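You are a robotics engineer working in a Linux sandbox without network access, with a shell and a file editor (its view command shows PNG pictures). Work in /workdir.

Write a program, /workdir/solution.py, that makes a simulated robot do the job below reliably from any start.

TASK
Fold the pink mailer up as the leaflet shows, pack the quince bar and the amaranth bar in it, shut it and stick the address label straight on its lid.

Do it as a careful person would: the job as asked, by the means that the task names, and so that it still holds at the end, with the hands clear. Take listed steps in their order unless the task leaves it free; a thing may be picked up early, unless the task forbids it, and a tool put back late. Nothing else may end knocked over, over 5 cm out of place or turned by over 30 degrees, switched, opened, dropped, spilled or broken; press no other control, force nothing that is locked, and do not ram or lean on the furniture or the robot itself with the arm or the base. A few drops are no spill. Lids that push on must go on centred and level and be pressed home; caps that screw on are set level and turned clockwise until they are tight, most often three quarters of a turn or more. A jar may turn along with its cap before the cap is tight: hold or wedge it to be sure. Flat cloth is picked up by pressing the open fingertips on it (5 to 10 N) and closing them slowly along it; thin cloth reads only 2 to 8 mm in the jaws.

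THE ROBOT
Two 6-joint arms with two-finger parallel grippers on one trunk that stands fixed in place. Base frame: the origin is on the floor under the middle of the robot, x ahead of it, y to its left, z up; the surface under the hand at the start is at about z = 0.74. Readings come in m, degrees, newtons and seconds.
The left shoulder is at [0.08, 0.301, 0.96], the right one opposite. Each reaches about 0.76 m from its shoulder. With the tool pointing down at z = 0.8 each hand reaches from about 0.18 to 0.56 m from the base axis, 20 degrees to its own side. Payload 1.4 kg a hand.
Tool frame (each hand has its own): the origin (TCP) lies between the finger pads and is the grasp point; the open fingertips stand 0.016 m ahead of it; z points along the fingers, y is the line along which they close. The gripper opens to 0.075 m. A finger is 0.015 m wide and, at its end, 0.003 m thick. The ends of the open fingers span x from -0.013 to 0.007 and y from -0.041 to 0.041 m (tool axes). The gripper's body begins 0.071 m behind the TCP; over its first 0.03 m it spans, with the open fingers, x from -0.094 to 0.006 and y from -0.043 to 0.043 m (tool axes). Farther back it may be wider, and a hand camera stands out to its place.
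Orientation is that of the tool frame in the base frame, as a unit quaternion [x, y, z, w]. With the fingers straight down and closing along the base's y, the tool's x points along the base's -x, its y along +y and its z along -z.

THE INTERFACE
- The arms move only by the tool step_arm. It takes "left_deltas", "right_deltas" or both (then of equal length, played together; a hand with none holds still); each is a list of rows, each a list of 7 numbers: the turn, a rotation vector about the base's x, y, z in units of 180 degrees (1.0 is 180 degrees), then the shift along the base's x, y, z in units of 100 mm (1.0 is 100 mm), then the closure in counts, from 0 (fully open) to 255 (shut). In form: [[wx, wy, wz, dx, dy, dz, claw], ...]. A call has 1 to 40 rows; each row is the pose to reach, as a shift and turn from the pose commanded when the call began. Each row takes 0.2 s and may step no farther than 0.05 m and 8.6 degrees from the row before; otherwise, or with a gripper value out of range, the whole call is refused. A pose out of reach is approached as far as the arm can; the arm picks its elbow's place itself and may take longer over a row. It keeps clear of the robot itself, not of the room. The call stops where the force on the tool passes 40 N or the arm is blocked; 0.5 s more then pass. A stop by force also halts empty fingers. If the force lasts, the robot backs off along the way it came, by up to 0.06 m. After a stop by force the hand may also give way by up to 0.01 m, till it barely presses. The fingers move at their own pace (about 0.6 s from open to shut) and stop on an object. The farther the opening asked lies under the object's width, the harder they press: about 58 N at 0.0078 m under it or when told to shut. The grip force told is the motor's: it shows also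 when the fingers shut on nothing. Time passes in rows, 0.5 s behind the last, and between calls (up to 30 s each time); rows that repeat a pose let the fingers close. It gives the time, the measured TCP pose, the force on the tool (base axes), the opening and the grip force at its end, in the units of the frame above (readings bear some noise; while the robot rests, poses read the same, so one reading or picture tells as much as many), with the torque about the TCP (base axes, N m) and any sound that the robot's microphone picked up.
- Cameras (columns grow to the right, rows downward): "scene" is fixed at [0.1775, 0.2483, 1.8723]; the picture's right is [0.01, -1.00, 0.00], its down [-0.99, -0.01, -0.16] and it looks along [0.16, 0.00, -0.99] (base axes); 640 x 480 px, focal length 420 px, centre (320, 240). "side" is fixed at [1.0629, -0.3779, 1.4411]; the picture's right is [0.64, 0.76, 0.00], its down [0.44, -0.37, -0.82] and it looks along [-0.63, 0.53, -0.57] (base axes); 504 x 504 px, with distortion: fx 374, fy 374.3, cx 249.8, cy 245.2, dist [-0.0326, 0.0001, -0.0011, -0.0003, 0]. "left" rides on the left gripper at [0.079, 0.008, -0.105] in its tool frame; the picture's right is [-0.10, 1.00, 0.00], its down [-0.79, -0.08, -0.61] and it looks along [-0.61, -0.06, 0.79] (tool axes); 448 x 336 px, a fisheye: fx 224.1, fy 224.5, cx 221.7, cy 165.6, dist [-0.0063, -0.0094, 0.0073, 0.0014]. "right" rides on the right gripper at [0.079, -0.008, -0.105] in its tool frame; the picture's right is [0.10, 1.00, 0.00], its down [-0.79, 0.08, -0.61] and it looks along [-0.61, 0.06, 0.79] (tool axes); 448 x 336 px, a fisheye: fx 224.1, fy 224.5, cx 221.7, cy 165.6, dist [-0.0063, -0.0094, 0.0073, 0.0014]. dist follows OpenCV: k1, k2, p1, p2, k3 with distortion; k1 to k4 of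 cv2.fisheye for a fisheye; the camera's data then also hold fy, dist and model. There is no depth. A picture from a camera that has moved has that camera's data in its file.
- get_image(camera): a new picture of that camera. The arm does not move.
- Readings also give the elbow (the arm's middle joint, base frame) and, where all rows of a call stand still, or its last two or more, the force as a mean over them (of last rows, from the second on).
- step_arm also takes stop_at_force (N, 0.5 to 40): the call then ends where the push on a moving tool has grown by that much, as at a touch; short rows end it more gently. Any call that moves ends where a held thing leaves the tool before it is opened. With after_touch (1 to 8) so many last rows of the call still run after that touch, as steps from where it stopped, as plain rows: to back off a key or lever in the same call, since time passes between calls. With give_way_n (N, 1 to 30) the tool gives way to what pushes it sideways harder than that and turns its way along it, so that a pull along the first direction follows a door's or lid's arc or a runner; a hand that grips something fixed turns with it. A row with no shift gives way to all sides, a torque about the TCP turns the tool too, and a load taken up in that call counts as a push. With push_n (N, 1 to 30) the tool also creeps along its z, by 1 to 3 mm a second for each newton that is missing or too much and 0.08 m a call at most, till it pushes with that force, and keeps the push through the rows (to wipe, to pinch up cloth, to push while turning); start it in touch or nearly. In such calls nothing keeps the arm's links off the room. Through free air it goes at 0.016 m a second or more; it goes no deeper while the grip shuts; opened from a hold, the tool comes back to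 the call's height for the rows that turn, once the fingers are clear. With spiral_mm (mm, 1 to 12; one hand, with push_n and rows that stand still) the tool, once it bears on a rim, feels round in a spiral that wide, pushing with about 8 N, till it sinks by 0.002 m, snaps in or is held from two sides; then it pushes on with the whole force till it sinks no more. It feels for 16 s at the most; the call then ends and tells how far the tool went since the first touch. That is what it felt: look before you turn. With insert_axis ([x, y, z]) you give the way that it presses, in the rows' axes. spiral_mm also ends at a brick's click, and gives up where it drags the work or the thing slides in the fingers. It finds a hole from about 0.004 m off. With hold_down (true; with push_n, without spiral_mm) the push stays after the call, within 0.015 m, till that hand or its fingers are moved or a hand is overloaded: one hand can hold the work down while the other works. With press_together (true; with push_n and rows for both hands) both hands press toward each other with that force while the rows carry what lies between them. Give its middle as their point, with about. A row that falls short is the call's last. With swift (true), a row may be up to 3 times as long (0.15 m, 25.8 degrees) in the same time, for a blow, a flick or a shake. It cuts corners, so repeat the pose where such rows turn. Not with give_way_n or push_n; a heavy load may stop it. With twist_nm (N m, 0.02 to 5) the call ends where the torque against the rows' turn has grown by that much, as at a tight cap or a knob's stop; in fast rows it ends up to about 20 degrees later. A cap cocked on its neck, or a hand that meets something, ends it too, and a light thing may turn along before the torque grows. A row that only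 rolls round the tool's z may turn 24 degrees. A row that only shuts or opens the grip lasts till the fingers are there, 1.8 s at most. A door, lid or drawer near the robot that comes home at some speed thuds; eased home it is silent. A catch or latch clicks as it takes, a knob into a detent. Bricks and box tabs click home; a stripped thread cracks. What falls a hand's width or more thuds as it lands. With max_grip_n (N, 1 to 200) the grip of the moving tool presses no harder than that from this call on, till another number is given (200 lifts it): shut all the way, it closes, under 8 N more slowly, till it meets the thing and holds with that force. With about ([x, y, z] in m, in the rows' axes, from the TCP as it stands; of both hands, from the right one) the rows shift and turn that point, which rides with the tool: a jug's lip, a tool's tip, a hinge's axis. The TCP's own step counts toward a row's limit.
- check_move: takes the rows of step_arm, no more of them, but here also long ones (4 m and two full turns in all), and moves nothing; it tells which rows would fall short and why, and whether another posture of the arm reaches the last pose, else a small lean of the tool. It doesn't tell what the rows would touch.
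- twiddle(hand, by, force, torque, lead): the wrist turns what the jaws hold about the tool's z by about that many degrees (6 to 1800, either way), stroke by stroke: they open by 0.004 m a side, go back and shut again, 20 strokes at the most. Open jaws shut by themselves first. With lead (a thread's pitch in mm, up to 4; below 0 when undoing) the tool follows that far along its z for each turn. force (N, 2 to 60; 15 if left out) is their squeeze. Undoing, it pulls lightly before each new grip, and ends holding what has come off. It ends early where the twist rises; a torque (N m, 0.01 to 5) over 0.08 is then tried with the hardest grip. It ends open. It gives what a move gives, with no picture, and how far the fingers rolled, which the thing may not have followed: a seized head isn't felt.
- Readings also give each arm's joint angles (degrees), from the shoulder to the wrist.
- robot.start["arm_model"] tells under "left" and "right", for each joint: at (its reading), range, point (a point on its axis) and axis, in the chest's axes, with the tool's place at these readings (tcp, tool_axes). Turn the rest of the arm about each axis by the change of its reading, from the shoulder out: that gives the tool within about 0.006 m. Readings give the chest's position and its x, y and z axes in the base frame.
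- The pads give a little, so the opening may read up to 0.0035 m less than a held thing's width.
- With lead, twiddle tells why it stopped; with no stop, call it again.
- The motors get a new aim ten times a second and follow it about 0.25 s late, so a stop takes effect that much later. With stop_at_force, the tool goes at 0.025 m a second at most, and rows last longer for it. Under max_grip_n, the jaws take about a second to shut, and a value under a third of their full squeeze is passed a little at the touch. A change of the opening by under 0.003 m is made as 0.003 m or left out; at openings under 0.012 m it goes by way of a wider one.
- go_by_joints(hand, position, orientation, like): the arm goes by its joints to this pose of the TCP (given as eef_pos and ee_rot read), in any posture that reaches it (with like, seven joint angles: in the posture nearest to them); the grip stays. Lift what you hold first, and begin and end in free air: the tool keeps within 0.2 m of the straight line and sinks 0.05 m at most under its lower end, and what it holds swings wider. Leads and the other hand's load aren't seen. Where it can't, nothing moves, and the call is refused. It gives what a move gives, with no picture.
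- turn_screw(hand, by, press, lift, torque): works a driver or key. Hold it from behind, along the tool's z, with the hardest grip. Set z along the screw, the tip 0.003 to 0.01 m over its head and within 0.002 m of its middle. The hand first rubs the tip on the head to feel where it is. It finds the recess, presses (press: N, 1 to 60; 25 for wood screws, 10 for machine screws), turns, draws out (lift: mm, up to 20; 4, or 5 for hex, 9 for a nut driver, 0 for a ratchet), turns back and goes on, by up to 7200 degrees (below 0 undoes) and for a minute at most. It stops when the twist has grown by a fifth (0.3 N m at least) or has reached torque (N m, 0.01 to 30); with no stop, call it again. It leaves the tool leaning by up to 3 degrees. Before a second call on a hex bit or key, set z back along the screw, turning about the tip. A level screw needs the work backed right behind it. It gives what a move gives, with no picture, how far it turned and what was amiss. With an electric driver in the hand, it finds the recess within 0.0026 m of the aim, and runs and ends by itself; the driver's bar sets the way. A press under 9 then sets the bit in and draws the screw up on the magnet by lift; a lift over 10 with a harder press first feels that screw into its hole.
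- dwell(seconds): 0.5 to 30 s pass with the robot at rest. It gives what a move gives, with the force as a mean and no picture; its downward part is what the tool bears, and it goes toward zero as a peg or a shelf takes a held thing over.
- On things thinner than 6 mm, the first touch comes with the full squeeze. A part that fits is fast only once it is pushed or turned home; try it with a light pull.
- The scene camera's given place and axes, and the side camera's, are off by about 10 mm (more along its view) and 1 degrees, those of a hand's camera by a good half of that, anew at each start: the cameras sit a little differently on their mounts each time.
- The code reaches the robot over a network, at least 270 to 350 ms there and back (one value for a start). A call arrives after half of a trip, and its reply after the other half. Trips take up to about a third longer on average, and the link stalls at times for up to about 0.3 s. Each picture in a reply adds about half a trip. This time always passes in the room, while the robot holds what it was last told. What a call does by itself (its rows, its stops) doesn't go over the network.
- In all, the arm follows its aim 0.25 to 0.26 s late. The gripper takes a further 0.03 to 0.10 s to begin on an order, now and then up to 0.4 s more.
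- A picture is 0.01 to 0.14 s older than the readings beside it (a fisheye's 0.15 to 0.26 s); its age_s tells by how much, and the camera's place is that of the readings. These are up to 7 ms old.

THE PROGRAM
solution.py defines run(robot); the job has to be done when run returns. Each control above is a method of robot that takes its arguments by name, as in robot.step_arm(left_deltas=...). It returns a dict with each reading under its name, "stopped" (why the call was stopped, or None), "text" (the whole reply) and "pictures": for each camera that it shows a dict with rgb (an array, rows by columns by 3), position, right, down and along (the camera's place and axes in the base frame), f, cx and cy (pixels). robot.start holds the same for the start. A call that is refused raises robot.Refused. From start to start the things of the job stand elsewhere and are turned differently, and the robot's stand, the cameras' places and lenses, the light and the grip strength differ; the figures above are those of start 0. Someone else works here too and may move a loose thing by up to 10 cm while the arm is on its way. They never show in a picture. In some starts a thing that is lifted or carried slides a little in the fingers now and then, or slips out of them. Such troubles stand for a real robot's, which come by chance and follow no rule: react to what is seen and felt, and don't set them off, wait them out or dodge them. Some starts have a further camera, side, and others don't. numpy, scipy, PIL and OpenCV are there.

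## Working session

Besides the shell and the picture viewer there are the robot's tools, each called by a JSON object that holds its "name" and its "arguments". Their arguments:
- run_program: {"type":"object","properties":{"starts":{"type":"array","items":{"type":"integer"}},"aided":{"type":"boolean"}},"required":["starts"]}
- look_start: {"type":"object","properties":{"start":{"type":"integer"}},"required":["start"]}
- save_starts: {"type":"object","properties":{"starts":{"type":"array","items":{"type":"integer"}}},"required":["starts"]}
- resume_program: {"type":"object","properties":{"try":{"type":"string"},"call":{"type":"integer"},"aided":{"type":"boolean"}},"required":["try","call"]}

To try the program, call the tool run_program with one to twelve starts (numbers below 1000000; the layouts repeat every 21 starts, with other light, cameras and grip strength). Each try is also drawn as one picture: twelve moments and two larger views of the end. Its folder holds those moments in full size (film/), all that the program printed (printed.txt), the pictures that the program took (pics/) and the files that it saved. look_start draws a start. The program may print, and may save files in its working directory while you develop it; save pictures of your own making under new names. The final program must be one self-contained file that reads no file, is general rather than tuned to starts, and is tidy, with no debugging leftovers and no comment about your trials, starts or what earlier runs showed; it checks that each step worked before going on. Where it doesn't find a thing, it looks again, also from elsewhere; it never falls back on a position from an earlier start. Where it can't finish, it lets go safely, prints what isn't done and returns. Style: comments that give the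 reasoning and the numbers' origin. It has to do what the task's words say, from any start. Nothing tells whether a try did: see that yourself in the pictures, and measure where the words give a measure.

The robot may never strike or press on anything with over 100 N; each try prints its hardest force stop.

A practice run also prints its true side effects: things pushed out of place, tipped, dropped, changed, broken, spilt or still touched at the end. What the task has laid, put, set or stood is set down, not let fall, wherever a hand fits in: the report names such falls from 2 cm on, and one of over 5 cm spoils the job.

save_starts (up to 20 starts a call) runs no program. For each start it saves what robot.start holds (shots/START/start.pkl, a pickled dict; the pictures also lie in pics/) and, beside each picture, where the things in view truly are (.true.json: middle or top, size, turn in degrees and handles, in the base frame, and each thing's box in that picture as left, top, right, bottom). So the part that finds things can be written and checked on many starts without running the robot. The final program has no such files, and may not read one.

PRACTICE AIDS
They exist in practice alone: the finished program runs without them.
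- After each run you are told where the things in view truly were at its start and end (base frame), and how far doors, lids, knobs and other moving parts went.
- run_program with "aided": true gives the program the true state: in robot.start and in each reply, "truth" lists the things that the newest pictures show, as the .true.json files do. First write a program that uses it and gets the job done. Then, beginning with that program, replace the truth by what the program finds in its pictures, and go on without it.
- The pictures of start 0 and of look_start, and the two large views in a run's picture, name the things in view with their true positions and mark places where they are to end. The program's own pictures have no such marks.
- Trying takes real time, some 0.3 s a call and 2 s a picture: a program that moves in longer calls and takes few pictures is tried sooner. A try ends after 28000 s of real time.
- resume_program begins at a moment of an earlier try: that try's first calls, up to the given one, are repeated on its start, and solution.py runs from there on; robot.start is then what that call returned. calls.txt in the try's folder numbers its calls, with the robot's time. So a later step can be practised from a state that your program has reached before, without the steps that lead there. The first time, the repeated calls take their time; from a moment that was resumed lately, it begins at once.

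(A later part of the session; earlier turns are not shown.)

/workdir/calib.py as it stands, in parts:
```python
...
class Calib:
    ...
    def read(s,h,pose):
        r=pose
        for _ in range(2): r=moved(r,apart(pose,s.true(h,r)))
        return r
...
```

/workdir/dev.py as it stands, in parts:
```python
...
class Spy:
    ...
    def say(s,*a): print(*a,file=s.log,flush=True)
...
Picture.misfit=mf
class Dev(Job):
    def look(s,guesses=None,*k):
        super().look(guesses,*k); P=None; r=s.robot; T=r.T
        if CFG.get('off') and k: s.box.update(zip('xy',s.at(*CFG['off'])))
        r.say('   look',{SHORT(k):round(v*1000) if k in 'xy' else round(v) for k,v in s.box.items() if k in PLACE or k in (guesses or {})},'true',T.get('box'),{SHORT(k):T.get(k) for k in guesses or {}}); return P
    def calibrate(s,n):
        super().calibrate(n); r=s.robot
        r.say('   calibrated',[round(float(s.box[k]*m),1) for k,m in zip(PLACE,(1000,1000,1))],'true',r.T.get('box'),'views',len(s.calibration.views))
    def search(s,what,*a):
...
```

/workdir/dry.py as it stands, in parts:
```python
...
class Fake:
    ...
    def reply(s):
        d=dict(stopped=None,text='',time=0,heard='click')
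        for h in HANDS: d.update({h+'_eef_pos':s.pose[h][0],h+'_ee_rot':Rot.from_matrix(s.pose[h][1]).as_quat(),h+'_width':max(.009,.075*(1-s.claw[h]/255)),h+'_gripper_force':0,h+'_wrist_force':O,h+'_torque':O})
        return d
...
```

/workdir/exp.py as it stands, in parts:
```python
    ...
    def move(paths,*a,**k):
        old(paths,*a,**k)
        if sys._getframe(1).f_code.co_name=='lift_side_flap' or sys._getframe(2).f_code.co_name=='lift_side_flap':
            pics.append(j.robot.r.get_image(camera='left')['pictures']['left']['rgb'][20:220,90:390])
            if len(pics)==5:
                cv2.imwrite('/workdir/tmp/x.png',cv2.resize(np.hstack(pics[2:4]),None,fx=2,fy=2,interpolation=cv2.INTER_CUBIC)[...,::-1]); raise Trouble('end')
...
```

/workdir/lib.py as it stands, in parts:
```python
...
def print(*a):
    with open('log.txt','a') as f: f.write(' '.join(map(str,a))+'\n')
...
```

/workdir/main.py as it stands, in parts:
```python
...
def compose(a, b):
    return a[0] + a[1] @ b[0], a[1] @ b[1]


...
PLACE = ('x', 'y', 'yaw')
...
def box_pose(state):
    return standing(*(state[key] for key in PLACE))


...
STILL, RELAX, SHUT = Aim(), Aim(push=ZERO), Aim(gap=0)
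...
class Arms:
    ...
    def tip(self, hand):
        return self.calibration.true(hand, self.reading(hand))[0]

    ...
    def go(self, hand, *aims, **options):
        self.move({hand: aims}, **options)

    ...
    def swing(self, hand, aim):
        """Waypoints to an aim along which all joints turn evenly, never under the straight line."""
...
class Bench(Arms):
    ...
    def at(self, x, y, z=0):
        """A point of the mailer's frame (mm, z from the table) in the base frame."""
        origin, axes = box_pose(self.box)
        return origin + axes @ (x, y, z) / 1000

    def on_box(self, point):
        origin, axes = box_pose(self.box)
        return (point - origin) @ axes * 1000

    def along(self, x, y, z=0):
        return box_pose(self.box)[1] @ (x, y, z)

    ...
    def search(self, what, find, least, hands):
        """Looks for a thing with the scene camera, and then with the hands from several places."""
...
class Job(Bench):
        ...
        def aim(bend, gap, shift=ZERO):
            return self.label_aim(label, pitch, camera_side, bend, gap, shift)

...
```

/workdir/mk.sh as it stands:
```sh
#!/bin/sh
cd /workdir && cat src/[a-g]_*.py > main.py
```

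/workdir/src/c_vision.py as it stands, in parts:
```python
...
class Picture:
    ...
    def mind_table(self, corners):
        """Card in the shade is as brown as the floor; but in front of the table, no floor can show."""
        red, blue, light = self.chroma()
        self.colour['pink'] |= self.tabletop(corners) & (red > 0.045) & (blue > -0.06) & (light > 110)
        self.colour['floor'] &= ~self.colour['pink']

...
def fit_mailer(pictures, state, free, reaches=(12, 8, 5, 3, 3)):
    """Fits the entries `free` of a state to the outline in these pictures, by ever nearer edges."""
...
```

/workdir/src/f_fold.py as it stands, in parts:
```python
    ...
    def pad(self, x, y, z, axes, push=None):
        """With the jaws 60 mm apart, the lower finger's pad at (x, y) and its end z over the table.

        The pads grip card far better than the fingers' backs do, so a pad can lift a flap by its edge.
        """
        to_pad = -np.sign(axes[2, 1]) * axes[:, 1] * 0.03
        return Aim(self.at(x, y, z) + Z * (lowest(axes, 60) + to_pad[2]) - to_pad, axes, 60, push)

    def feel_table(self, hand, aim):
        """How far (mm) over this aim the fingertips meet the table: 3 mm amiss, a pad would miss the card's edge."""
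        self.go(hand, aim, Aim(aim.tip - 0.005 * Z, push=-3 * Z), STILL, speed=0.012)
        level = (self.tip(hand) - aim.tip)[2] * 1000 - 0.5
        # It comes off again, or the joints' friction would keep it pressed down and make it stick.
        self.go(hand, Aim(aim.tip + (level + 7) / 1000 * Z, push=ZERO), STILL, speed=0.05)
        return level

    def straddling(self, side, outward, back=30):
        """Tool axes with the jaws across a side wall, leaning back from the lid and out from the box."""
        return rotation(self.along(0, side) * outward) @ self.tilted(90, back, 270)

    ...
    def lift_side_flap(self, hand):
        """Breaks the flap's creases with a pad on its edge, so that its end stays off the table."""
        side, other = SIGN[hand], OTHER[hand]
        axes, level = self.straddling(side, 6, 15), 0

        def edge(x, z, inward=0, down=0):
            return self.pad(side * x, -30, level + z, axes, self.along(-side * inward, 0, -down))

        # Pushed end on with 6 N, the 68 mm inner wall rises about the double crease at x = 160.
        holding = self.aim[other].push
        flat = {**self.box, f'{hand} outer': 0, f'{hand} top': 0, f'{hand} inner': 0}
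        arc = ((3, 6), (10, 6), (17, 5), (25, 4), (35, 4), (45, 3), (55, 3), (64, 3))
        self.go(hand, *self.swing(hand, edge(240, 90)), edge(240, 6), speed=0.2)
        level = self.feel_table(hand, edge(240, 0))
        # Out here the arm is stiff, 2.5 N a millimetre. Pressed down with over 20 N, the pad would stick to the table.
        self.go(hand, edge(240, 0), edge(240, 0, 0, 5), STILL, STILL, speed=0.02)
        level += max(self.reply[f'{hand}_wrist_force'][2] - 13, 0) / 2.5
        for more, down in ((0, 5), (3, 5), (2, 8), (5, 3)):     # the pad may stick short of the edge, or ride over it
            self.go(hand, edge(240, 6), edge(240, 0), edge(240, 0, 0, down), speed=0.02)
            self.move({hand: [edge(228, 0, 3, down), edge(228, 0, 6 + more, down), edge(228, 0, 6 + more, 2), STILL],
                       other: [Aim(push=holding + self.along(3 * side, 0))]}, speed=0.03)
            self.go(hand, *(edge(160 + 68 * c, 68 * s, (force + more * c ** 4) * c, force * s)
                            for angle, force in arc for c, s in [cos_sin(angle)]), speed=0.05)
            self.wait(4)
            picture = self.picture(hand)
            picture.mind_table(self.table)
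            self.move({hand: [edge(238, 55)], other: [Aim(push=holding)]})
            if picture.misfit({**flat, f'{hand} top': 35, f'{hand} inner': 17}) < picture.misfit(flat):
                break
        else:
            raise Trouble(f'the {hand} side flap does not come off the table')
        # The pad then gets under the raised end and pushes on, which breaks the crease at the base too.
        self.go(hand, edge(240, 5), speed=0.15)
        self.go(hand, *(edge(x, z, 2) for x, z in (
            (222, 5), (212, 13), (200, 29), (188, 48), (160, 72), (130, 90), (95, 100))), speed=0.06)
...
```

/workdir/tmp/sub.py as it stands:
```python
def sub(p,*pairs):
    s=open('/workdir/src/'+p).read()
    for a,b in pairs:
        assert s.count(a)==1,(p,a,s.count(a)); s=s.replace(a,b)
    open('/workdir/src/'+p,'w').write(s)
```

```bash
cd /workdir; sed -n 300,460p src/e_job.py; sed -n 1,75p src/g_finish.py
```

```text
            raise Trouble(f'the {name} does not lie between the fingers')
        self.go(LEFT, SHUT, STILL, STILL, STILL, max_grip_n=18)
        if 14 < self.width(LEFT) < 24:      # it stands on edge: a finger at its top lays it over
            aside = max((s * 0.06 * toward(bar.yaw + 90) for s in (-1, 1)), key=lambda by: self.inside_table(tip + by))
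            self.go(LEFT, Aim(gap=OPEN), Aim(tip + 0.03 * Z), Aim(tip + 0.03 * Z + aside), speed=0.05)
        if not 41 < self.width(LEFT) < 50:
            raise Trouble(f'the jaws have not closed on the {name}')
        return bar

    def free_place(self, bar, held, others):
        """Where the hand that holds this bar at the aim `held` can lay it aside, and take it again."""
        for yaw, (x, y), end in itertools.product((0, 20, -20), BAR_PLACES, (0, 180)):
            there = Aim(np.array([x, y, held.tip[2]]), rotation(Z * (yaw + end - bar.yaw)) @ held.axes)
            roll = joints(LEFT, *there[:2])[5] - joints(LEFT, *held[:2])[5]
            if (self.inside_table((x, y)) > 0.028 and abs(roll) < 130 and self.reachable(LEFT, *there[:2], 6)
                    and all(np.hypot(x - other.x, y - other.y) > 0.108 for other in others)
                    and self.lies_aside(Found(x + 0.01, y - 0.015, yaw, 1), ASIDE)):
                return there
        raise Trouble('there is no free place for a bar')

    def lies_aside(self, bar, limit):
        nearest = bar.y - np.abs(cos_sin(bar.yaw)) @ (0.023, 0.043)
        return nearest > limit and self.bar_grip(bar, True) is not None

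    def set_aside(self, name, limit=ASIDE):
        """Leaves a bar left of y = limit, and so that it can be taken for packing."""
        for _ in range(5):
            bar = self.find_bar(name)
            if self.lies_aside(bar, limit):
                return bar
            if self.bar_grip(bar, False) is None:
                self.rake_in(bar)
                continue
            others = [self.find_bar(other) for other in BARS if other != name and other not in self.packed]
            bar = self.take_bar(name, bar, False)
            place, axes = self.free_place(bar, self.aim[LEFT], others)[:2]
            # 32 mm clears the other bar, and is no height to fall from.
            self.go(LEFT, self.shifted(LEFT, 0.032 * Z), speed=0.06)
            self.go(LEFT, *self.swing(LEFT, Aim(place + 0.032 * Z, axes)), Aim(place + 0.008 * Z), speed=0.12)
            self.go(LEFT, Aim(place), Aim(gap=66), STILL, Aim(place + 0.08 * Z), speed=0.06, max_grip_n=200)
        raise Trouble(f'the {name} does not stay where it is put')

    def clear_table(self):
        for name in sorted(BARS, key=lambda name: -self.find_bar(name).y):
            self.set_aside(name)

    @cache
    def poking(self, hand, x, y):
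        """The most upright tool axes for fingertips on the table at this place, or None."""
        point = np.array([x, y, TABLE])
        # The camera may have to dodge the feeder or the chest.
        for roll in (0, 25, -25, 50, -50) if self.inside_table(point) > 0.022 else ():
            axes = self.leaning(hand, point + 0.02 * Z, lean(0, 0, heading(hand, point) + 180 + roll), 10)
            if axes is not None and axes[2, 2] < -0.86 and self.off_feeder(point, axes):
                return axes
        return None

    def blank_way(self, station):
        """The blank's places on its way: it turns only near the station, clear of feeder, bars and robot."""
        first = np.array([*self.at(*HUB * 1000)[:2], self.box['yaw']])
        turn = wrap(station[2] - first[2])
        last = np.array([*compose(standing(*station), (HUB, np.eye(3)))[0][:2], first[2] + turn])
        corners = [first, last + (0.015, -0.01, -turn), last + (0.015, -0.01, 0), last]
        if abs(turn) < 15:
            del corners[1:3]
        hubs = [hub for a, b in zip(corners, corners[1:])
                for hub in np.linspace(a, b, int(max(abs(b - a) / (0.012, 0.012, 4))) + 2)[1:]]
        return [(*(hub[:2] - (rotation(Z * hub[2]) @ HUB)[:2]), hub[2]) for hub in [first, *hubs]]

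    def plan_stroke(self, way):
        """Each hand's aims on the blank, from the pair of spots that gets farthest along the way."""
        tips = np.array([SPOTS @ axes.T + origin for origin, axes in (standing(*place) for place in way)])
        cells = np.round(tips[..., :2] / 0.02) * 0.02
        axes = {hand: [[self.poking(hand, *cell) for cell in row] for row in cells] for hand in HANDS}
        left, right = (np.array([[0 if a is None else -a[2, 2] for a in row] for row in axes[hand]]) for hand in HANDS)
        upright = left[:, :, None] * right[:, None, :]
        # Side by side, the hands need 0.19 m. Of equal pairs, the wider and more upright one is best.
        width = tips[:, :, None, 1] - tips[:, None, :, 1]
        # One finger may slip on the card, so neither may go so far that it alone drags the blank off the table.
        room = self.inside_table(self.at(*HUB * 1000)) - 0.035
        safe = tips[0, :, 0] - tips[..., 0] < max(room, 0.02)
        possible = np.cumprod((upright > 0) & (width > 0.19) & safe[:, :, None] & safe[:, None, :], axis=0)
        pair = np.unravel_index((possible * (upright + 0.3 * np.minimum(width, 0.26))).sum(0).argmax(), width.shape[1:])
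        count = possible[:, pair[0], pair[1]].sum()
        if count < 2:
            raise Trouble('the hands cannot reach the blank')
        return {hand: [Aim(tips[k, spot] + Z * (CARD / 1000 + lowest(axes[hand][k][spot])), axes[hand][k][spot], 0)
                       for k in range(count)] for hand, spot in zip(HANDS, pair)}

    def bring_blank(self):
        """Slides and turns the flat blank to its first station, and calibrates there more finely."""
        station = self.on_table(FOR_WALLS)
        for _ in range(25):
            self.find_blank()
            self.look()
            if not self.off_station(station):
                return self.calibrate(8)
            aims = self.plan_stroke(self.blank_way(station)[:15])
            self.move({hand: self.swing(hand, self.raised(hand, first, 0.1 * Z)) + [Aim(first.tip + 0.01 * Z, first.axes)]
                       for hand, (first, *_) in aims.items()}, speed=0.2)
            self.look_again()
            self.move({hand: [aims[hand][0], Aim(push=-10 * Z), STILL] for hand in HANDS}, speed=0.015)
            strokes = {}
            for hand, stroke in aims.items():
                # The stroke keeps the height at which the card was felt. The card lags some 20 mm behind.
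                felt, last = Z * (self.tip(hand) - stroke[0].tip), stroke[-1]
                onward = (last.tip - stroke[-5:][0].tip) * (1, 1, 0)
                onward *= 0.019 / max(np.linalg.norm(onward), 0.012)
                strokes[hand] = [Aim(aim.tip + felt, aim.axes, push=-8 * Z) for aim in stroke] + [
                    Aim(last.tip + felt + onward), RELAX, Aim(last.tip + felt + onward + 0.006 * Z)]
            with suppress(Trouble):         # the next look shows how far a stroke has got
                self.move(strokes, speed=0.065)
            self.move({hand: [self.raised(hand, self.aim[hand], 0.1 * Z)] for hand in HANDS}, speed=0.15)
        raise Trouble('the blank does not come to its station')

    # ------------------------------------------------------------------------------------- packing

    def pack(self, name):
        """Lays a bar along the box, in its middle: the wings and the tuck flap need the room around."""
        floor = CARD + sum(BARS[other][0] for other in self.packed)
        self.look({'lid': (0,)})
        bar = self.find_bar(name)
        x, y, _ = self.on_box(np.array([bar.x, bar.y, TABLE]))
        if abs(x) < 65 and abs(y) < 45:     # it is in already
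            return self.packed.append(name)
        if not self.lies_aside(bar, 0.3):   # it has slipped from the fingers, or was moved
            self.carry(OUT_OF_THE_WAY)
            self.set_aside(name)
        self.carry(FOR_PACKING)
        self.take_bar(name, self.set_aside(name, 0.3), True)
        way = self.round_lid() + [self.to(-40, -15, 110), self.to(0, -6, 90), self.to(0, -3, floor + 26)]
        # The bar is kept low for as long as may be, so that it has not far to fall.
        self.go(LEFT, self.shifted(LEFT, 0.032 * Z), speed=0.06)
        self.go(LEFT, self.to(-160, 140, 38, way[0].axes), *way, speed=0.12)
        self.go(LEFT, self.to(0, -3, floor + 6), speed=0.02)
        # At 54 mm the fingers are just off the bar, and still clear of the walls.
        self.go(LEFT, Aim(gap=54), STILL, *way[:-3:-1], STILL, speed=0.15, max_grip_n=200)
        seen = self.picture(LEFT).find_bar(name, self.at(0, 0), 0.05, floor)
        self.go(LEFT, *way[-3::-1], speed=0.18)
        self.park()
        if seen.score < 0.3:
            raise Trouble(f'the {name} is not in the mailer')
        self.packed.append(name)

    # -------------------------------------------------------------------------- leaflet 6 and 7: lid

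    def turn_in_wing(self, hand):
        """Folds a wing over, with the second finger behind the lid, while the other hand holds the box."""
        side, other = SIGN[hand], OTHER[hand]
        # The fingers widen at 43 degrees: leaning back by that much, they do not bend a folded wing out again.
        holding, axes = self.straddling(side, 0, 43), self.tilted(180, 60, 0, side)
        grip = self.to(-85 * side, -22, 55, holding)
        above = [self.to(-100 * side, -36, 125, holding, 40), self.to(-85 * side, -26, 84)]
        lid_back = lid_outside(np.clip(self.box['lid'], -5, 15), 50)[0][0]

        def against_wing(angle, force=0):
            radius, (c, s) = np.interp(angle, (110, 150), (44, 50)), cos_sin(angle)
            x, y = 77 + radius * c + 2 * s, lid_back - 2 - radius * s + 3 * c
            gap = max(lid_back - 0.5 - y, 0)        # the rear finger stays at the lid's back
            return self.to(side * x, y + gap / 2, 120, axes, gap, self.along(-side * s, -c) * force)

        self.move({other: self.swing(other, above[0]) + above[1:],
                   hand: self.swing(hand, self.to(185 * side, 20, 135, axes, 0))}, speed=0.2)
        self.pinch(other, grip, 8.6, -5 * Z)
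        self.go(hand, self.to(175 * side, 72, 125), self.to(121 * side, 72, 120), speed=0.15)
        # Until the wing lies between the jaws, the wrist bears the push, and gives by some 20 mm.
        for angles, force in ((span(0, 60, 10), 6), (span(70, 110, 10), 3), (span(118, 154), 0)):
            self.go(hand, *(against_wing(angle, force) for angle in angles), speed=0.04)
        self.wait(7)
        self.go(hand, *map(against_wing, span(154, 70, 12)), self.to(185 * side, 20, 135), speed=0.08)
        self.go(other, RELAX, Aim(gap=40), STILL, *above[::-1],
                self.to(-200 * side, -35, 155, self.straddling(side, 0, 12)), speed=0.12)
        self.park()

    def fold_wing(self, hand):
        wing = f'{hand} wing'
        for _ in range(4):
            self.look({'lid': (0, 12)})
            self.carry(FOR_LID)
            # From the front, a wing that is short of square stands out against the table.
            self.look_closely(hand, self.to(70 * SIGN[hand], -40, 190, self.tilted(90, 22, 270), OPEN),
                              {wing: (0, 40, 70, 90)})
            if self.box[wing] > 80:
                self.box[wing] = 90
                return
            self.turn_in_wing(hand)
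        raise Trouble(f'the {wing} does not stay folded')

    def across(self, y, z, roll, force=0, gap=0):
        """The left fingertips at (y, z) on the lid's way, leaning `roll` degrees off it, pushing to the back."""
```

```bash
cd /workdir/tmp; python3 - <<'E'
from sub import sub
sub('f_fold.py',
("""        axes, level = self.straddling(side, 6, 15), 0

        def edge(x, z, inward=0, down=0):
            return self.pad(side * x, -30, level + z, axes, self.along(-side * inward, 0, -down))
""","""        # The flap's end spans 46 mm each way. The hand comes from the front, and stops up to 20 mm short.
        axes, y, level = self.straddling(side, 6, 15), -20, 0

        def edge(x, z, inward=0, down=0):
            return self.pad(side * x, y, level + z, axes, self.along(-side * inward, 0, -down))
"""),
("""        for more, down in ((0, 5), (3, 5), (2, 8), (5, 3)):     # the pad may stick short of the edge, or ride over it
""","""        # The pad may stick short of the edge, ride over it or pass its corner; each try pushes differently.
        for y, more, down in ((-20, 0, 5), (-14, 3, 5), (-24, 2, 8), (-14, 5, 3)):
"""))
E
cd ..; ./mk.sh; echo '{"try":"129_start111","call":249,"step":"fold the left side","until":"fold the right side","tries":1}' > cfg.json; cat tmp/feel.py; grep -h "lift_side_flap" runs/12[89]_start*/dev.log | grep -o "[LR]\[[-0-9]*,[-0-9]*,[0-9]\]" | awk -F, '{print substr($1,1,1),$2}' | sort | uniq -c
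```

```text
import re,glob,sys
for d in sorted(glob.glob('runs/12[1289]_start*')+glob.glob('runs/13?_start*')):
    L=open(d+'/dev.log').read().split('\n'); out=[]
    for i,l in enumerate(L):
        if l.startswith('   level'):
            h=l.split()[1][0].upper(); g=lambda s:re.search(h+r'\[(\S+?),(\S+?),(\S+?)\]w\d+f(\d+)',s)
            f=g(L[i-2]); p=g(L[i+1]); q=g(L[i+2]); kind='S' if 'start_folds' in L[i-2] else h
            nxt=' '.join(L[i+3:i+5]) if kind=='S' else L[i+3]
            ang=re.findall(r'(?:[LR][TI]|back)=-?\d+',nxt)
            out.append(f"{kind}:{l.split()[2]} f{f[4]}>{p[4]}>{q[4]} {','.join(a.replace('=','') for a in ang[:2]) or '--'}")
    print(d[5:].replace('_start',':'),' | '.join(out))
      1 L -28
      2 L -29
     17 L -30
     16 L -31
      4 L -32
      1 L -34
      1 L -36
      2 L -37
      1 L -38
      3 L -39
      1 R -28
      2 R -29
     11 R -30
     18 R -31
      8 R -32
      3 R -33
      2 R -34
      2 R -35
      2 R -36
```

{"name": "resume_program", "arguments": {"try": "129_start111", "call": 249, "aided": true}}

```text
start 111: the program ran to its end; ended at 917 s after 77 calls; force stops 0; side effects: none; picture: runs/132_start111/film.png
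truly, at the start (base frame, m): pink mailer middle [0.473, 0.004, 0.741], turned -137.0 degrees; quince bar middle [0.386, 0.225, 0.75], turned -33.0 degrees; pink mailer inside top [0.476, 0.001, 0.743], turned -137.0 degrees; amaranth bar middle [0.594, 0.403, 0.749], turned -8.0 degrees; address label middle [0.431, -0.378, 0.815], turned -67.0 degrees; pink mailer right inner wall middle [0.33, -0.131, 0.741], turned to -0.0 degrees (shut 90.0, open 0.0); pink mailer right wall top middle [0.357, -0.106, 0.741], turned to -0.0 degrees (shut 90.0, open 0.0); pink mailer front wall middle [0.415, 0.066, 0.741], turned to 0.0 degrees (shut 90.0, open 0.0); pink mailer right outer wall middle [0.384, -0.08, 0.741], turned to -0.0 degrees (shut 90.0, open 0.0); pink mailer right front ear middle [0.337, -0.009, 0.741], turned to -0.0 degrees (shut 90.0, open 0.0); pink mailer right back ear middle [0.452, -0.131, 0.741], turned to 0.0 degrees (shut 90.0, open 0.0); pink mailer left front ear middle [0.494, 0.139, 0.741], turned to -0.0 degrees (shut 90.0, open 0.0); pink mailer right lid wing middle [0.515, -0.189, 0.741], turned to 0.0 degrees (shut 90.0, open 0.0); pink mailer back wall middle [0.532, -0.059, 0.741], turned to -0.0 degrees (shut 90.0, open 0.0); pink mailer left outer wall middle [0.562, 0.088, 0.741], turned to -0.0 degrees (shut 90.0, open 0.0); label feeder middle [0.471, -0.361, 0.777], turned -67.0 degrees
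truly, at the end (base frame, m): pink mailer middle [0.386, 0.108, 0.741], turned -89.0 degrees; quince bar middle [0.408, 0.464, 0.75], turned 0.0 degrees; pink mailer inside top [0.39, 0.108, 0.743], turned -89.0 degrees; amaranth bar middle [0.539, 0.462, 0.749], turned 0.0 degrees; address label middle [0.431, -0.378, 0.815], turned -67.0 degrees; label feeder middle [0.471, -0.361, 0.777], turned -67.0 degrees; pink mailer left lid wing middle [0.438, 0.211, 0.859], turned to 0.4 degrees (shut 90.0, open 0.0); pink mailer left wall top middle [0.385, 0.193, 0.809], turned to 93.3 degrees (shut 90.0, open 0.0); pink mailer left front ear middle [0.357, 0.193, 0.774], turned to 89.8 degrees (shut 90.0, open 0.0); pink mailer left outer wall middle [0.385, 0.197, 0.776], turned to 89.6 degrees (shut 90.0, open 0.0); pink mailer left inner wall middle [0.385, 0.19, 0.776], turned to 86.1 degrees (shut 90.0, open 0.0); pink mailer left back ear middle [0.414, 0.194, 0.774], turned to 89.5 degrees (shut 90.0, open 0.0)
truly, parts that move: pink mailer right inner wall turns from 90 (shut) to 0 (open) degrees: -0 at the start, -1.2 to 0.1 on the way, -0.2 at the end; pink mailer right wall top turns from 90 (shut) to 0 (open) degrees: -0 at the start, -0.7 to 3.7 on the way, 3.7 at the end; pink mailer front wall turns from 90 (shut) to 0 (open) degrees: 0 at the start, 0 to 91.1 on the way, 90.8 at the end; pink mailer right outer wall turns from 90 (shut) to 0 (open) degrees: -0 at the start, -0.1 to 0.6 on the way, 0.1 at the end; pink mailer right front ear turns from 90 (shut) to 0 (open) degrees: -0 at the start, -0 to 86.1 on the way, 86 at the end; pink mailer right back ear turns from 90 (shut) to 0 (open) degrees: 0 at the start, 0 to 101.5 on the way, 101.2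 at the end; pink mailer left front ear turns from 90 (shut) to 0 (open) degrees: -0 at the start, -0 to 105.6 on the way, 89.8 at the end; pink mailer right lid wing turns from 90 (shut) to 0 (open) degrees: 0 at the start, 0 to 10.5 on the way, 0.7 at the end
Trouble while trying to fold the right side wall: the right side flap does not come off the table
Not done: fold the right side wall; pack the quince bar; pack the amaranth bar; fold the right wing; fold the left wing; shut the lid; stick the label on; check that the lid has stayed shut
```

```bash
cd /workdir; cut -c1-170 runs/132_start111/dev.log; ls runs/132_start111/pics
```

```text
== fold the left side wall (call 249)
250 695s from_above:928<look scene box=(398,109,-88) quince=(408,464,750,0) amaranth=(539,462,749,0) label=(431,-378,815,-67) LFE=101 LBE=90
   look {'x': 395, 'y': 109, 'yaw': -87, 'back': 86, 'LO': 2, 'LT': 2, 'LI': -6} true (398, 109, -88) {'LO': 0, 'LT': 0, 'LI': 0, 'back': None}
251 703s fold_side:1589 R[36,-49,83]w44f5 RFE=86 front=81 RBE=102 lid=-1 RW=1 back=86 tuck=1
252 708s pinch:1289<fold_side R[36,-48,46]w3f14 box=(405,109,-87) front=89 back=82
253 711s lift_side_flap:1508<fold_side L[-209,-25,9]w60f2z2 
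254 714s feel_table:1251<lift_side_flap L[-210,-28,2]w60f30z30 
255 715s feel_table:1254<lift_side_flap L[-209,-27,6]w60f2z1 
   level left -3.0
256 717s lift_side_flap:1511<fold_side L[-209,-28,3]w60f29z29 
257 719s lift_side_flap:1515<fold_side L[-208,-27,5]w60f10z10 
258 721s lift_side_flap:1516<fold_side L[-200,-27,5]w60f8z1 R[35,-48,47]w2f13z13 
259 724s lift_side_flap:1518<fold_side L[-168,-28,64]w60f4z1 LI=17 LT=40
260 729s lift_side_flap:1520<fold_side 
261 729s lift_side_flap:1521<fold_side left 
262 731s lift_side_flap:1523<fold_side L[-207,-26,60]w60f4z1 R[36,-49,46]w2f13z13 LI=4 LT=18
   misfit 0.092
   misfit 0.185
263 733s lift_side_flap:1529<fold_side L[-208,-24,11]w60f3z2 
264 737s lift_side_flap:1530<fold_side L[-60,-25,107]w60f4z-0 LI=14 LT=43 LO=70
265 741s lift_side_flap:1532<fold_side 
266 744s lift_side_flap:1533<fold_side L[-194,-27,129]w60f3z-3 LI=6 LT=23
267 747s roll_side:1552<fold_side L[-185,-20,44]w0f2 LO=36
268 749s roll_side:1554<fold_side L[-101,-20,61]w50f8 LT=40 LO=91 LFE=104 LBE=94
269 751s roll_side:1556<fold_side L[-70,-25,57]w68f2 LI=16 LT=66
270 753s roll_side:1558<fold_side L[-73,-25,39]w46f3 LI=45 LT=87 LFE=99 LBE=91
271 754s roll_side:1558<fold_side L[-80,-17,31]w32f5 LI=69 LFE=92
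272 755s seat_side:1563<fold_side L[-75,-13,28]w32f4 LI=66
273 758s seat_side:1568<fold_side L[-84,-8,17]w8f7 LI=113 LT=67
274 760s seat_side:1572<fold_side L[-80,-12,25]w22f3 LI=97 LT=70 LFE=89
275 762s seat_side:1573<fold_side L[-84,-13,25]w9f2 LI=111
276 765s seat_side:1574<fold_side L[-85,-16,17]w9f25 HEARD click LI=100 LT=80 back=88
277 766s seat_side:1575<fold_side L[-83,-11,20]w24f2 
278 769s seat_side:1578<fold_side L[-86,-46,87]w28f4 
279 770s fold_side:1607 L[-85,-11,80]w0f3 
280 775s fold_side:1608 L[-84,-17,88]w0f4 LI=85 LT=94
281 777s fold_side:1610 L[-190,-40,138]w0f5 
282 781s fold_side:1612 R[175,-43,140]w36f6 box=(405,111,-87)
283 787s park:813<fold_side L[-444,-177,207]w0f2 R[645,-217,208]w36f3 
== fold the right side wall (call 283)
284 787s from_above:928<look scene 
   look {'x': 402, 'y': 110, 'yaw': -87, 'back': 89, 'RO': 0, 'RT': -4, 'RI': 4} true (405, 111, -87) {'RO': 0, 'RT': 0, 'RI': 0, 'back': 88}
285 796s carry:1317<fold_side R[27,-48,83]w44f8 
286 798s pinch:1289<carry R[19,-46,47]w2f5 box=(415,111,-86,'tilt2')
287 803s carry:1319<fold_side R[21,-64,47]w2f7 box=(397,106,-90,'tilt2')
288 806s carry:1321<fold_side R[48,-85,106]w36f7 box=(396,106,-90)
289 812s park:813<carry R[651,-174,207]w36f3 
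290 812s from_above:928<look scene 
   look {'x': 393, 'y': 106, 'yaw': -89} true (396, 106, -90) {}
291 819s fold_side:1589 L[-37,-59,84]w44f3 
292 823s pinch:1289<fold_side L[-38,-59,44]w3f13 box=(390,105,-90)
293 829s lift_side_flap:1508<fold_side R[208,-13,12]w60f2z1 
294 831s feel_table:1251<lift_side_flap R[209,-14,4]w59f20z20 
295 833s feel_table:1254<lift_side_flap R[208,-12,8]w60f2z-1 
   level right -1.7
296 835s lift_side_flap:1511<fold_side R[209,-13,4]w59f18z17 
297 837s lift_side_flap:1515<fold_side R[209,-13,5]w59f12z12 
298 839s lift_side_flap:1516<fold_side L[-36,-59,45]w2f9z8 R[197,-15,6]w60f8z3 
299 842s lift_side_flap:1518<fold_side R[174,-23,58]w59f10z-4 box=(392,108,-87,'tilt2')
300 847s lift_side_flap:1520<fold_side 
301 847s lift_side_flap:1521<fold_side right 
302 849s lift_side_flap:1523<fold_side L[-38,-60,44]w3f11z10 R[206,-13,58]w60f3z-1 box=(388,106,-90)
   misfit 0.128
   misfit 0.072
303 853s lift_side_flap:1515<fold_side R[209,-8,5]w59f14z14 
304 855s lift_side_flap:1516<fold_side L[-38,-60,44]w2f11z11 R[195,-7,6]w60f6z2 
305 858s lift_side_flap:1518<fold_side R[173,-14,60]w59f9z-1 box=(391,109,-87,'tilt1') RW=10
306 863s lift_side_flap:1520<fold_side 
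307 863s lift_side_flap:1521<fold_side right 
308 865s lift_side_flap:1523<fold_side L[-40,-61,44]w3f9z9 R[205,-9,58]w60f5z-2 box=(387,108,-89) RW=1
   misfit 0.129
   misfit 0.065
309 870s lift_side_flap:1515<fold_side R[211,-18,4]w59f17z17 
310 872s lift_side_flap:1516<fold_side L[-39,-61,45]w2f11z9 R[195,-18,6]w60f8z5 
311 875s lift_side_flap:1518<fold_side R[155,-17,64]w60f3z-0 
312 880s lift_side_flap:1520<fold_side 
313 880s lift_side_flap:1521<fold_side right 
314 882s lift_side_flap:1523<fold_side L[-39,-61,44]w3f14z14 R[205,-17,59]w60f3z-2 
   misfit 0.191
   misfit 0.118
315 886s lift_side_flap:1515<fold_side R[208,-8,5]w59f10z10 
316 888s lift_side_flap:1516<fold_side L[-38,-61,44]w3f14z13 R[193,-8,6]w60f12z3 
317 892s lift_side_flap:1518<fold_side R[176,-12,59]w59f9z-1 box=(389,110,-88,'tilt1') RW=4 RT=4
318 896s lift_side_flap:1520<fold_side 
319 896s lift_side_flap:1521<fold_side right 
320 898s lift_side_flap:1523<fold_side L[-39,-61,44]w3f17z17 R[208,-9,59]w60f6z-2 box=(389,110,-88)
   misfit 0.152
   misfit 0.075
   TROUBLE the right side flap does not come off the table [] 1527
   BACK OFF
321 900s back_off:1015 L[-37,-59,47]w15f1 R[207,-9,59]w72f1 box=(386,108,-89)
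322 905s back_off:1024 L[-136,-57,140]w15f4 RW=1
323 909s back_off:1024 R[310,-20,143]w72f3 
324 915s park:813<back_off L[-443,-189,207]w15f1 R[650,-195,206]w72f2 
325 916s settle:819<back_off 
326 917s settle:819<back_off 
296_scene.json
296_scene.png
307_left.json
307_left.png
332_scene.json
332_scene.png
338_scene.json
338_scene.png
349_right.json
349_right.png
356_right.json
356_right.png
362_right.json
362_right.png
368_right.json
368_right.png
```

```bash
cd /workdir; python3 - <<'E'
import cv2,numpy as np
d='runs/132_start111/pics/'
im=[cv2.imread(d+n) for n in ('307_left.png','349_right.png','356_right.png','362_right.png','368_right.png')]
im.append(cv2.resize(cv2.imread(d+'338_scene.png')[100:350,140:473],(448,336)))
cv2.imwrite('tmp/m.png',np.vstack([np.hstack(im[:3]),np.hstack(im[3:])]))
E
grep -n "^29[7-9]\|^30[0-2]" runs/132_start111/calls.txt | cut -c1-300; ls runs/132_start111/film
```

```text
297:297 836.8 s step_arm
298:298 838.6 s step_arm
299:299 841.9 s step_arm
300:300 846.7 s dwell
301:301 847.1 s get_image
302:302 848.7 s step_arm
00_689s.png
01_696s.png
02_696s.png
03_733s.png
04_775s.png
05_787s.png
06_787s.png
07_812s.png
08_855s.png
09_900s.png
10_900s.png
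11_917s.png
```

View /workdir/tmp/m.png

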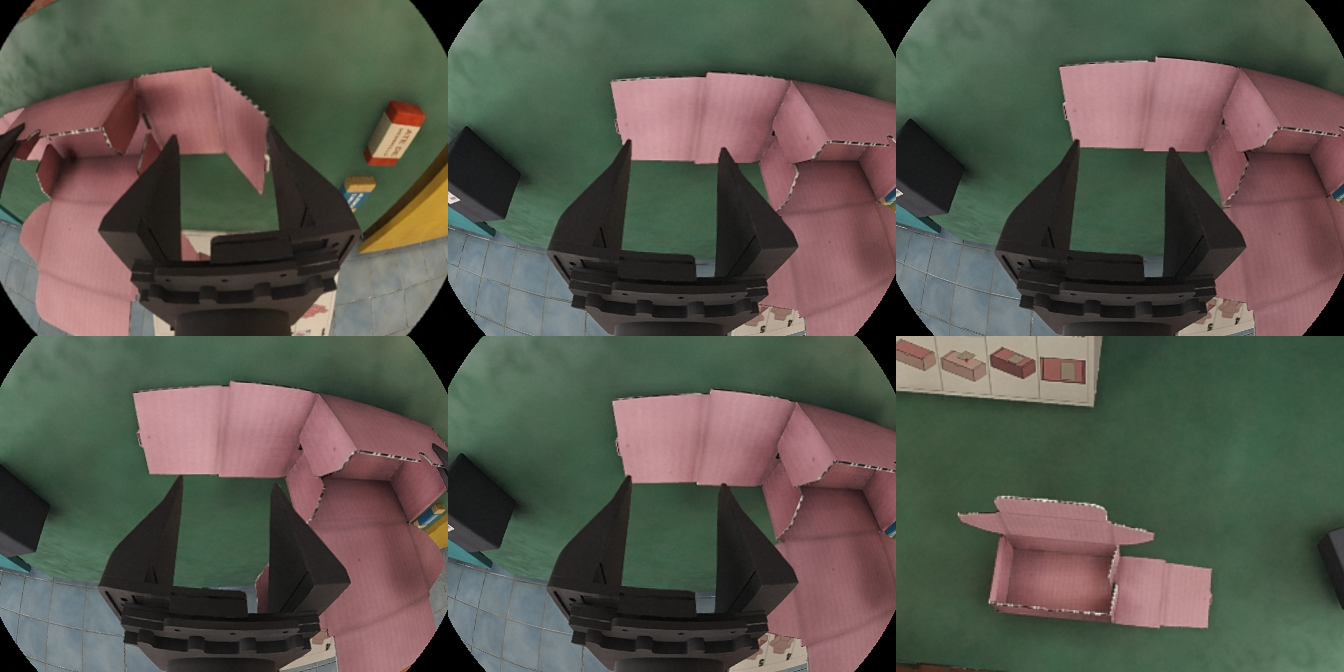

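```bash
cd /workdir; python3 - <<'E'
import re,glob
for d in sorted(glob.glob('runs/12[1289]_start*')):
    L=open(d+'/dev.log').read().split('\n'); out=[]
    for i,l in enumerate(L):
        if l.startswith('   level') and 'lift_side' in L[i-2]:
            h=l.split()[1][0].upper(); g=lambda s:re.search(h+r'\[(\S+?),(\S+?),(\S+?)\]w\d+f(\d+)',s)
            f=g(L[i-2]); p=g(L[i+1]); q=g(L[i+2]); 
            ang=re.findall(r'(?:[LR][TI])=-?\d+',L[i+3])
            out.append(f"{h}:{l.split()[2]} y{q[2]} z{f[3]}>{p[3]}>{q[3]} x{q[1].strip('-')} f{f[4]}>{p[4]}>{q[4]} {','.join(a.replace('=','') for a in ang[:2]) or '--'}")
    print(d[5:].replace('_start',':'),' | '.join(out))
E
grep -n "STIFFNESS" src/a_geometry.py; grep -n "def lowest" -A8 src/a_geometry.py
```

```text
121:31 L:-1.0 y-32 z12>5>64 x168 f2>10>4 -- | R:-0.7 y-31 z10>7>64 x171 f3>7>3 --
121:33 L:-2.1 y-31 z12>3>61 x169 f2>12>5 -- | R:-4.1 y-30 z8>1>57 x162 f3>18>3 --
121:35 L:-1.3 y-31 z13>4>63 x167 f3>10>2 -- | R:-1.4 y-33 z11>6>62 x170 f2>8>8 --
121:40 L:-0.8 y-32 z11>5>64 x168 f3>9>4 -- | R:-1.3 y-31 z11>6>62 x172 f5>6>6 --
122:33 R:-4.3 y-33 z1>1>1 x209 f22>23>16 --
128:101 L:-1.0 y-30 z4>5>4 x205 f23>15>10 LT39,LI17 | R:-2.2 y-32 z3>3>4 x197 f14>13>8 RT33,RI16
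128:102 L:-1.1 y-31 z4>5>4 x207 f27>15>13 LI19,LT37 | R:-1.8 y-30 z4>4>5 x193 f17>10>8 RT28,RI16
128:108 L:-0.5 y-30 z5>6>5 x205 f27>15>10 LT36,LI20 | R:-3.4 y-31 z2>2>3 x199 f14>11>9 RT30,RI16
128:115 L:-2.0 y-31 z4>4>3 x206 f26>19>12 LI18,LT39 | R:-1.1 y-33 z4>5>5 x203 f19>12>10 RT32,RI16
128:117 L:-1.9 y-30 z4>4>4 x204 f21>11>8 LT38,LI17 | R:-2.4 y-32 z3>3>3 x205 f18>15>12 RI17,RT30
128:120 L:-0.2 y-31 z5>6>5 x206 f28>14>14 LT37,LI18 | R:-1.8 y-31 z4>5>5 x202 f21>16>9 RT30,RI17
129:106 L:-1.0 y-30 z5>5>5 x206 f26>16>11 LI16,LT35 | R:-2.4 y-35 z3>4>4 x208 f30>23>24 --
129:107 L:-2.4 y-30 z3>4>4 x201 f19>11>9 LI17,LT40 | R:-1.0 y-31 z5>6>6 x202 f23>13>10 RT29,RI16
129:109 L:-0.8 y-30 z5>6>5 x206 f29>17>14 LT35,LI20 | R:-2.2 y-31 z3>4>4 x205 f19>10>10 RT29,RI16
129:110 L:-0.9 y-30 z5>6>5 x206 f29>19>15 LT38,LI17 | R:-0.2 y-31 z5>6>6 x205 f27>16>14 RT33,RI16
129:111 L:-3.8 y-38 z2>1>2 x205 f31>29>30 --
129:138 L:-1.8 y-30 z4>5>3 x206 f21>12>12 LT37,LI18 | R:-1.5 y-30 z4>5>6 x194 f20>13>9 RI17,RT30
112:STIFFNESS = np.array([220, 260, 170, 14, 16, 11])       # N m per radian: how far the joints give
179:def lowest(axes, gap=0):
180-    """How far the lowest corner of the fingers' ends lies under the middle of the fingertips."""
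181-    return -(block((-6, 6), (-3 - gap / 2, 3 + gap / 2)) @ axes[2]).min()
182-
183-
```

```bash
cd /workdir/tmp; grep -n "^def fit_mailer" -A32 ../src/c_vision.py; python3 - <<'E'
from sub import sub
sub('f_fold.py',
("""        # The flap's end spans 46 mm each way. The hand comes from the front, and stops up to 20 mm short.
        axes, y, level = self.straddling(side, 6, 15), -20, 0

        def edge(x, z, inward=0, down=0):
            return self.pad(side * x, y, level + z, axes, self.along(-side * inward, 0, -down))

        # Pushed end on with 6 N, the 68 mm inner wall rises about the double crease at x = 160.
        holding = self.aim[other].push
        flat = {**self.box, f'{hand} outer': 0, f'{hand} top': 0, f'{hand} inner': 0}
        arc = ((3, 6), (10, 6), (17, 5), (25, 4), (35, 4), (45, 3), (55, 3), (64, 3))
        self.go(hand, *self.swing(hand, edge(240, 90)), edge(240, 6), speed=0.2)
        level = self.feel_table(hand, edge(240, 0))
""","""        axes, y, level = self.straddling(side, 6, 15), -30, 0

        def edge(x, z, inward=0, down=0):
            return self.pad(side * x, y, level + z, axes, self.along(-side * inward, 0, -down))

        def view():
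            picture = self.picture(hand)
            picture.mind_table(self.table)
            return picture

        # The pad has to meet the edge between the tab (y = -10) and the corner (y = -46). The other
        # hand's pinch may have shifted the box across, and this hand may come to rest off its aim.
        self.go(hand, *self.swing(hand, edge(240, 90)), edge(240, 60), STILL, speed=0.2)
        self.box.update({f'{hand} outer': 0, f'{hand} top': 0, f'{hand} inner': 0, 'front': 89})
        flat = fit_mailer([view()], self.box, PLACE)
        shift = self.on_box(compose(box_pose(flat), (side * 0.228 * X, np.eye(3)))[0])[1]
        self.box.update(zip('xy', self.at(0, np.clip(shift, -12, 12))))
        self.go(hand, edge(240, 6), speed=0.2)
        level = self.feel_table(hand, edge(240, 0))
        y += y - self.on_box(self.tip(hand))[1]
"""),
("""        self.go(hand, edge(240, 0), edge(240, 0, 0, 5), STILL, STILL, speed=0.02)
""","""        self.go(hand, edge(240, 6), edge(240, 0), edge(240, 0, 0, 5), STILL, STILL, speed=0.02)
"""),
("""        # The pad may stick short of the edge, ride over it or pass its corner; each try pushes differently.
        for y, more, down in ((-20, 0, 5), (-14, 3, 5), (-24, 2, 8), (-14, 5, 3)):
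""","""        # Pushed end on with 6 N, the 68 mm inner wall rises about the double crease at x = 160.
        arc = ((3, 6), (10, 6), (17, 5), (25, 4), (35, 4), (45, 3), (55, 3), (64, 3))
        holding = self.aim[other].push
        for more, down in ((0, 5), (2, 8), (3, 5), (5, 3)):     # the pad may stick short of the edge, or ride over it
"""),
("""            picture = self.picture(hand)
            picture.mind_table(self.table)
            self.move({hand: [edge(238, 55)]""","""            picture = view()
            self.move({hand: [edge(238, 55)]"""),
("(fz-13)","(fz-13)") if 0 else ("""        level += max(self.reply[f'{hand}_wrist_force'][2] - 13, 0) / 2.5
""","""        level += max(self.reply[f'{hand}_wrist_force'][2] - 16, 0) / 2.5
"""))
E
cd ..; ./mk.sh; python3 - <<'E'
s=open('/workdir/dev.py').read()
if '_fm=' not in s:
    s=s.replace("class Dev(Job):","""_fm=M.__dict__.get('_fm') or M.fit_mailer; M._fm=_fm
def fm(*a):
    r=_fm(*a)
    if sys._getframe(1).f_code.co_name=='lift_side_flap': SPY[0].say('   refit',[round(a[1][k]*m,1) for k,m in zip(PLACE,(1000,1000,1))],'->',[round(float(r[k]*m),1) for k,m in zip(PLACE,(1000,1000,1))],'true',SPY[0].T.get('box'))
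    return r
M.fit_mailer=fm
class Dev(Job):""").replace("_fm=M.__dict__.get('_fm') or M.fit_mailer; M._fm=_fm","_fm=M.fit_mailer")
    open('/workdir/dev.py','w').write(s)
E
```

```text
249:def fit_mailer(pictures, state, free, reaches=(12, 8, 5, 3, 3)):
250-    """Fits the entries `free` of a state to the outline in these pictures, by ever nearer edges."""
251-    units = np.array([1e-3 if key in ('x', 'y') else 1 for key in free])
252-    x = first = np.array([state.get(key, 0) for key in free]) / units
253-
254-    def state_at(x):
255-        return {**state, **dict(zip(free, x * units))}
256-
257-    for reach in reaches:
258-        fits = [(picture.edges(state_at(x), picture.pose, reach), picture.pose) for picture in pictures]
259-        # The pull toward the first guess is weak; it holds only what the pictures do not show.
260-        x, _ = least_squares(lambda x: np.concatenate(
261-            [distances(state_at(x), pose) for distances, pose in fits] + [(x - first) * reach / 150]), x, reach / 6, 2)
262-    return state_at(x)
263-
264-
265-def fit_camera(picture, state):
266-    """The camera's pose by the flat blank's outline, and its covariance; None without a clear fit."""
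267-    x, doubt = np.zeros(6), np.array([15, 15, 15, 4, 4, 4])
268-    for reach in (18, 12, 8, 5, 3, 3):
269-        distances = picture.edges(state, nudged(picture.pose, x), reach)
270-        x, information = least_squares(
271-            lambda x: np.r_[distances(state, nudged(picture.pose, x)), x / doubt * reach / 6], x, reach / 6, 2)
272-    misfit = abs(distances(state, nudged(picture.pose, x)))
273-    if len(misfit) < 50 or np.median(misfit) > 0.7:
274-        return None
275-    return nudged(picture.pose, x), np.linalg.inv(information) * 0.8 ** 2
276-
277-
278-def find_fingertips(pictures, guesses):
279-    """The pixel of each open finger's end: the top of what stays dark in all of a hand's pictures."""
280-    brightest = np.max([picture.lens['rgb'].max(2) for picture in pictures], 0).astype(np.float32)
281-    found = []
```

{"name": "resume_program", "arguments": {"try": "129_start111", "call": 249, "aided": true}}

```text
start 111: the program crashed; ended at 696 s after 1 calls; force stops 0; side effects: none; picture: runs/133_start111/film.png
truly, at the start (base frame, m): pink mailer middle [0.473, 0.004, 0.741], turned -137.0 degrees; quince bar middle [0.386, 0.225, 0.75], turned -33.0 degrees; pink mailer inside top [0.476, 0.001, 0.743], turned -137.0 degrees; amaranth bar middle [0.594, 0.403, 0.749], turned -8.0 degrees; address label middle [0.431, -0.378, 0.815], turned -67.0 degrees; pink mailer right inner wall middle [0.33, -0.131, 0.741], turned to -0.0 degrees (shut 90.0, open 0.0); pink mailer right wall top middle [0.357, -0.106, 0.741], turned to -0.0 degrees (shut 90.0, open 0.0); pink mailer front wall middle [0.415, 0.066, 0.741], turned to 0.0 degrees (shut 90.0, open 0.0); pink mailer right outer wall middle [0.384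, -0.08, 0.741], turned to -0.0 degrees (shut 90.0, open 0.0); pink mailer right front ear middle [0.337, -0.009, 0.741], turned to -0.0 degrees (shut 90.0, open 0.0); pink mailer right back ear middle [0.452, -0.131, 0.741], turned to 0.0 degrees (shut 90.0, open 0.0); pink mailer left front ear middle [0.494, 0.139, 0.741], turned to -0.0 degrees (shut 90.0, open 0.0); pink mailer right lid wing middle [0.515, -0.189, 0.741], turned to 0.0 degrees (shut 90.0, open 0.0); pink mailer back wall middle [0.532, -0.059, 0.741], turned to -0.0 degrees (shut 90.0, open 0.0); pink mailer left outer wall middle [0.562, 0.088, 0.741], turned to -0.0 degrees (shut 90.0, open 0.0); label feeder middle [0.471, -0.361, 0.777], turned -67.0 degrees
truly, at the end (base frame, m): pink mailer middle [0.398, 0.109, 0.741], turned -88.0 degrees; quince bar middle [0.408, 0.464, 0.75], turned 0.0 degrees; pink mailer inside top [0.402, 0.109, 0.743], turned -88.0 degrees; amaranth bar middle [0.539, 0.462, 0.749], turned 0.0 degrees; address label middle [0.431, -0.378, 0.815], turned -67.0 degrees; label feeder middle [0.471, -0.361, 0.777], turned -67.0 degrees; pink mailer left inner wall middle [0.391, 0.305, 0.742], turned to -0.2 degrees (shut 90.0, open 0.0); pink mailer left wall top middle [0.392, 0.269, 0.742], turned to 0.1 degrees (shut 90.0, open 0.0); pink mailer left outer wall middle [0.394, 0.231, 0.742], turned to 0.1 degrees (shut 90.0, open 0.0); pink mailer left lid wing middle [0.455, 0.213, 0.859], turned to 0.5 degrees (shut 90.0, open 0.0); pink mailer left front ear middle [0.36, 0.188, 0.777], turned to 101.3 degrees (shut 90.0, open 0.0); pink mailer left back ear middle [0.426, 0.195, 0.776], turned to 90.4 degrees (shut 90.0, open 0.0)
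truly, parts that move: pink mailer right inner wall turns from 90 (shut) to 0 (open) degrees: -0 at the start, -0 to -0 on the way, -0 at the end; pink mailer right wall top turns from 90 (shut) to 0 (open) degrees: -0 at the start, -0 to -0 on the way, -0 at the end; pink mailer front wall turns from 90 (shut) to 0 (open) degrees: 0 at the start, 0 to 0 on the way, 0 at the end; pink mailer right outer wall turns from 90 (shut) to 0 (open) degrees: -0 at the start, -0 to -0 on the way, -0 at the end; pink mailer right front ear turns from 90 (shut) to 0 (open) degrees: -0 at the start, -0 to -0 on the way, -0 at the end; pink mailer right back ear turns from 90 (shut) to 0 (open) degrees: 0 at the start, 0 to 0 on the way, 0 at the end; pink mailer left front ear turns from 90 (shut) to 0 (open) degrees: -0 at the start, -0 to 101.3 on the way, 101.3 at the end; pink mailer right lid wing turns from 90 (shut) to 0 (open) degrees: 0 at the start, 0 to 0 on the way, 0 at the end
Traceback (most recent call last):
  File "solution.py", line 7, in run
    def run(robot): dev.run(robot)
                    ~~~~~~~^^^^^^^
  File "/workdir/dev.py", line 112, in run
    else: M.run(spy)
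          ~~~~~^^^^^
  File "/workdir/main.py", line 1964, in run
    if not job.attempt(name, step):
           ~~~~~~~~~~~^^^^^^^^^^^^
  File "/workdir/dev.py", line 98, in attempt
    ok=super().attempt(name,logged,CFG.get('tries',tries))
  File "/workdir/main.py", line 1042, in attempt
    step()
    ~~~~^^
  File "/workdir/dev.py", line 96, in logged
    try: step()
         ~~~~^^
  File "/workdir/main.py", line 1594, in fold_side
    self.look(folds | {'back': (82,)})
    ~~~~~~~~~^^^^^^^^^^^^^^^^^^^^^^^^^
  File "/workdir/dev.py", line 69, in look
    super().look(guesses,*k); P=None; r=s.robot; T=r.T
    ~~~~~~~~~~~~^^^^^^^^^^^^
  File "/workdir/main.py", line 952, in look
    state = fit(fit(self.box))          # the second round picks its guesses at the right place
                ~~~^^^^^^^^^^
  File "/workdir/main.py", line 949, in fit
    fitted, placed = (fit_mailer(pictures, state, free) for free in (PLACE + tuple(guesses), PLACE))
    ^^^^^^^^^^^^^^
  File "/workdir/main.py", line 949, in <genexpr>
    fitted, placed = (fit_mailer(pictures, state, free) for free in (PLACE + tuple(guesses), PLACE))
                      ~~~~~~~~~~^^^^^^^^^^^^^^^^^^^^^^^
  File "/workdir/dev.py", line 63, in fm
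    r=_fm(*a)
  File "/workdir/dev.py", line 63, in fm
    r=_fm(*a)
  File "/workdir/dev.py", line 63, in fm
    r=_fm(*a)
RecursionError: maximum recursion depth exceeded
```

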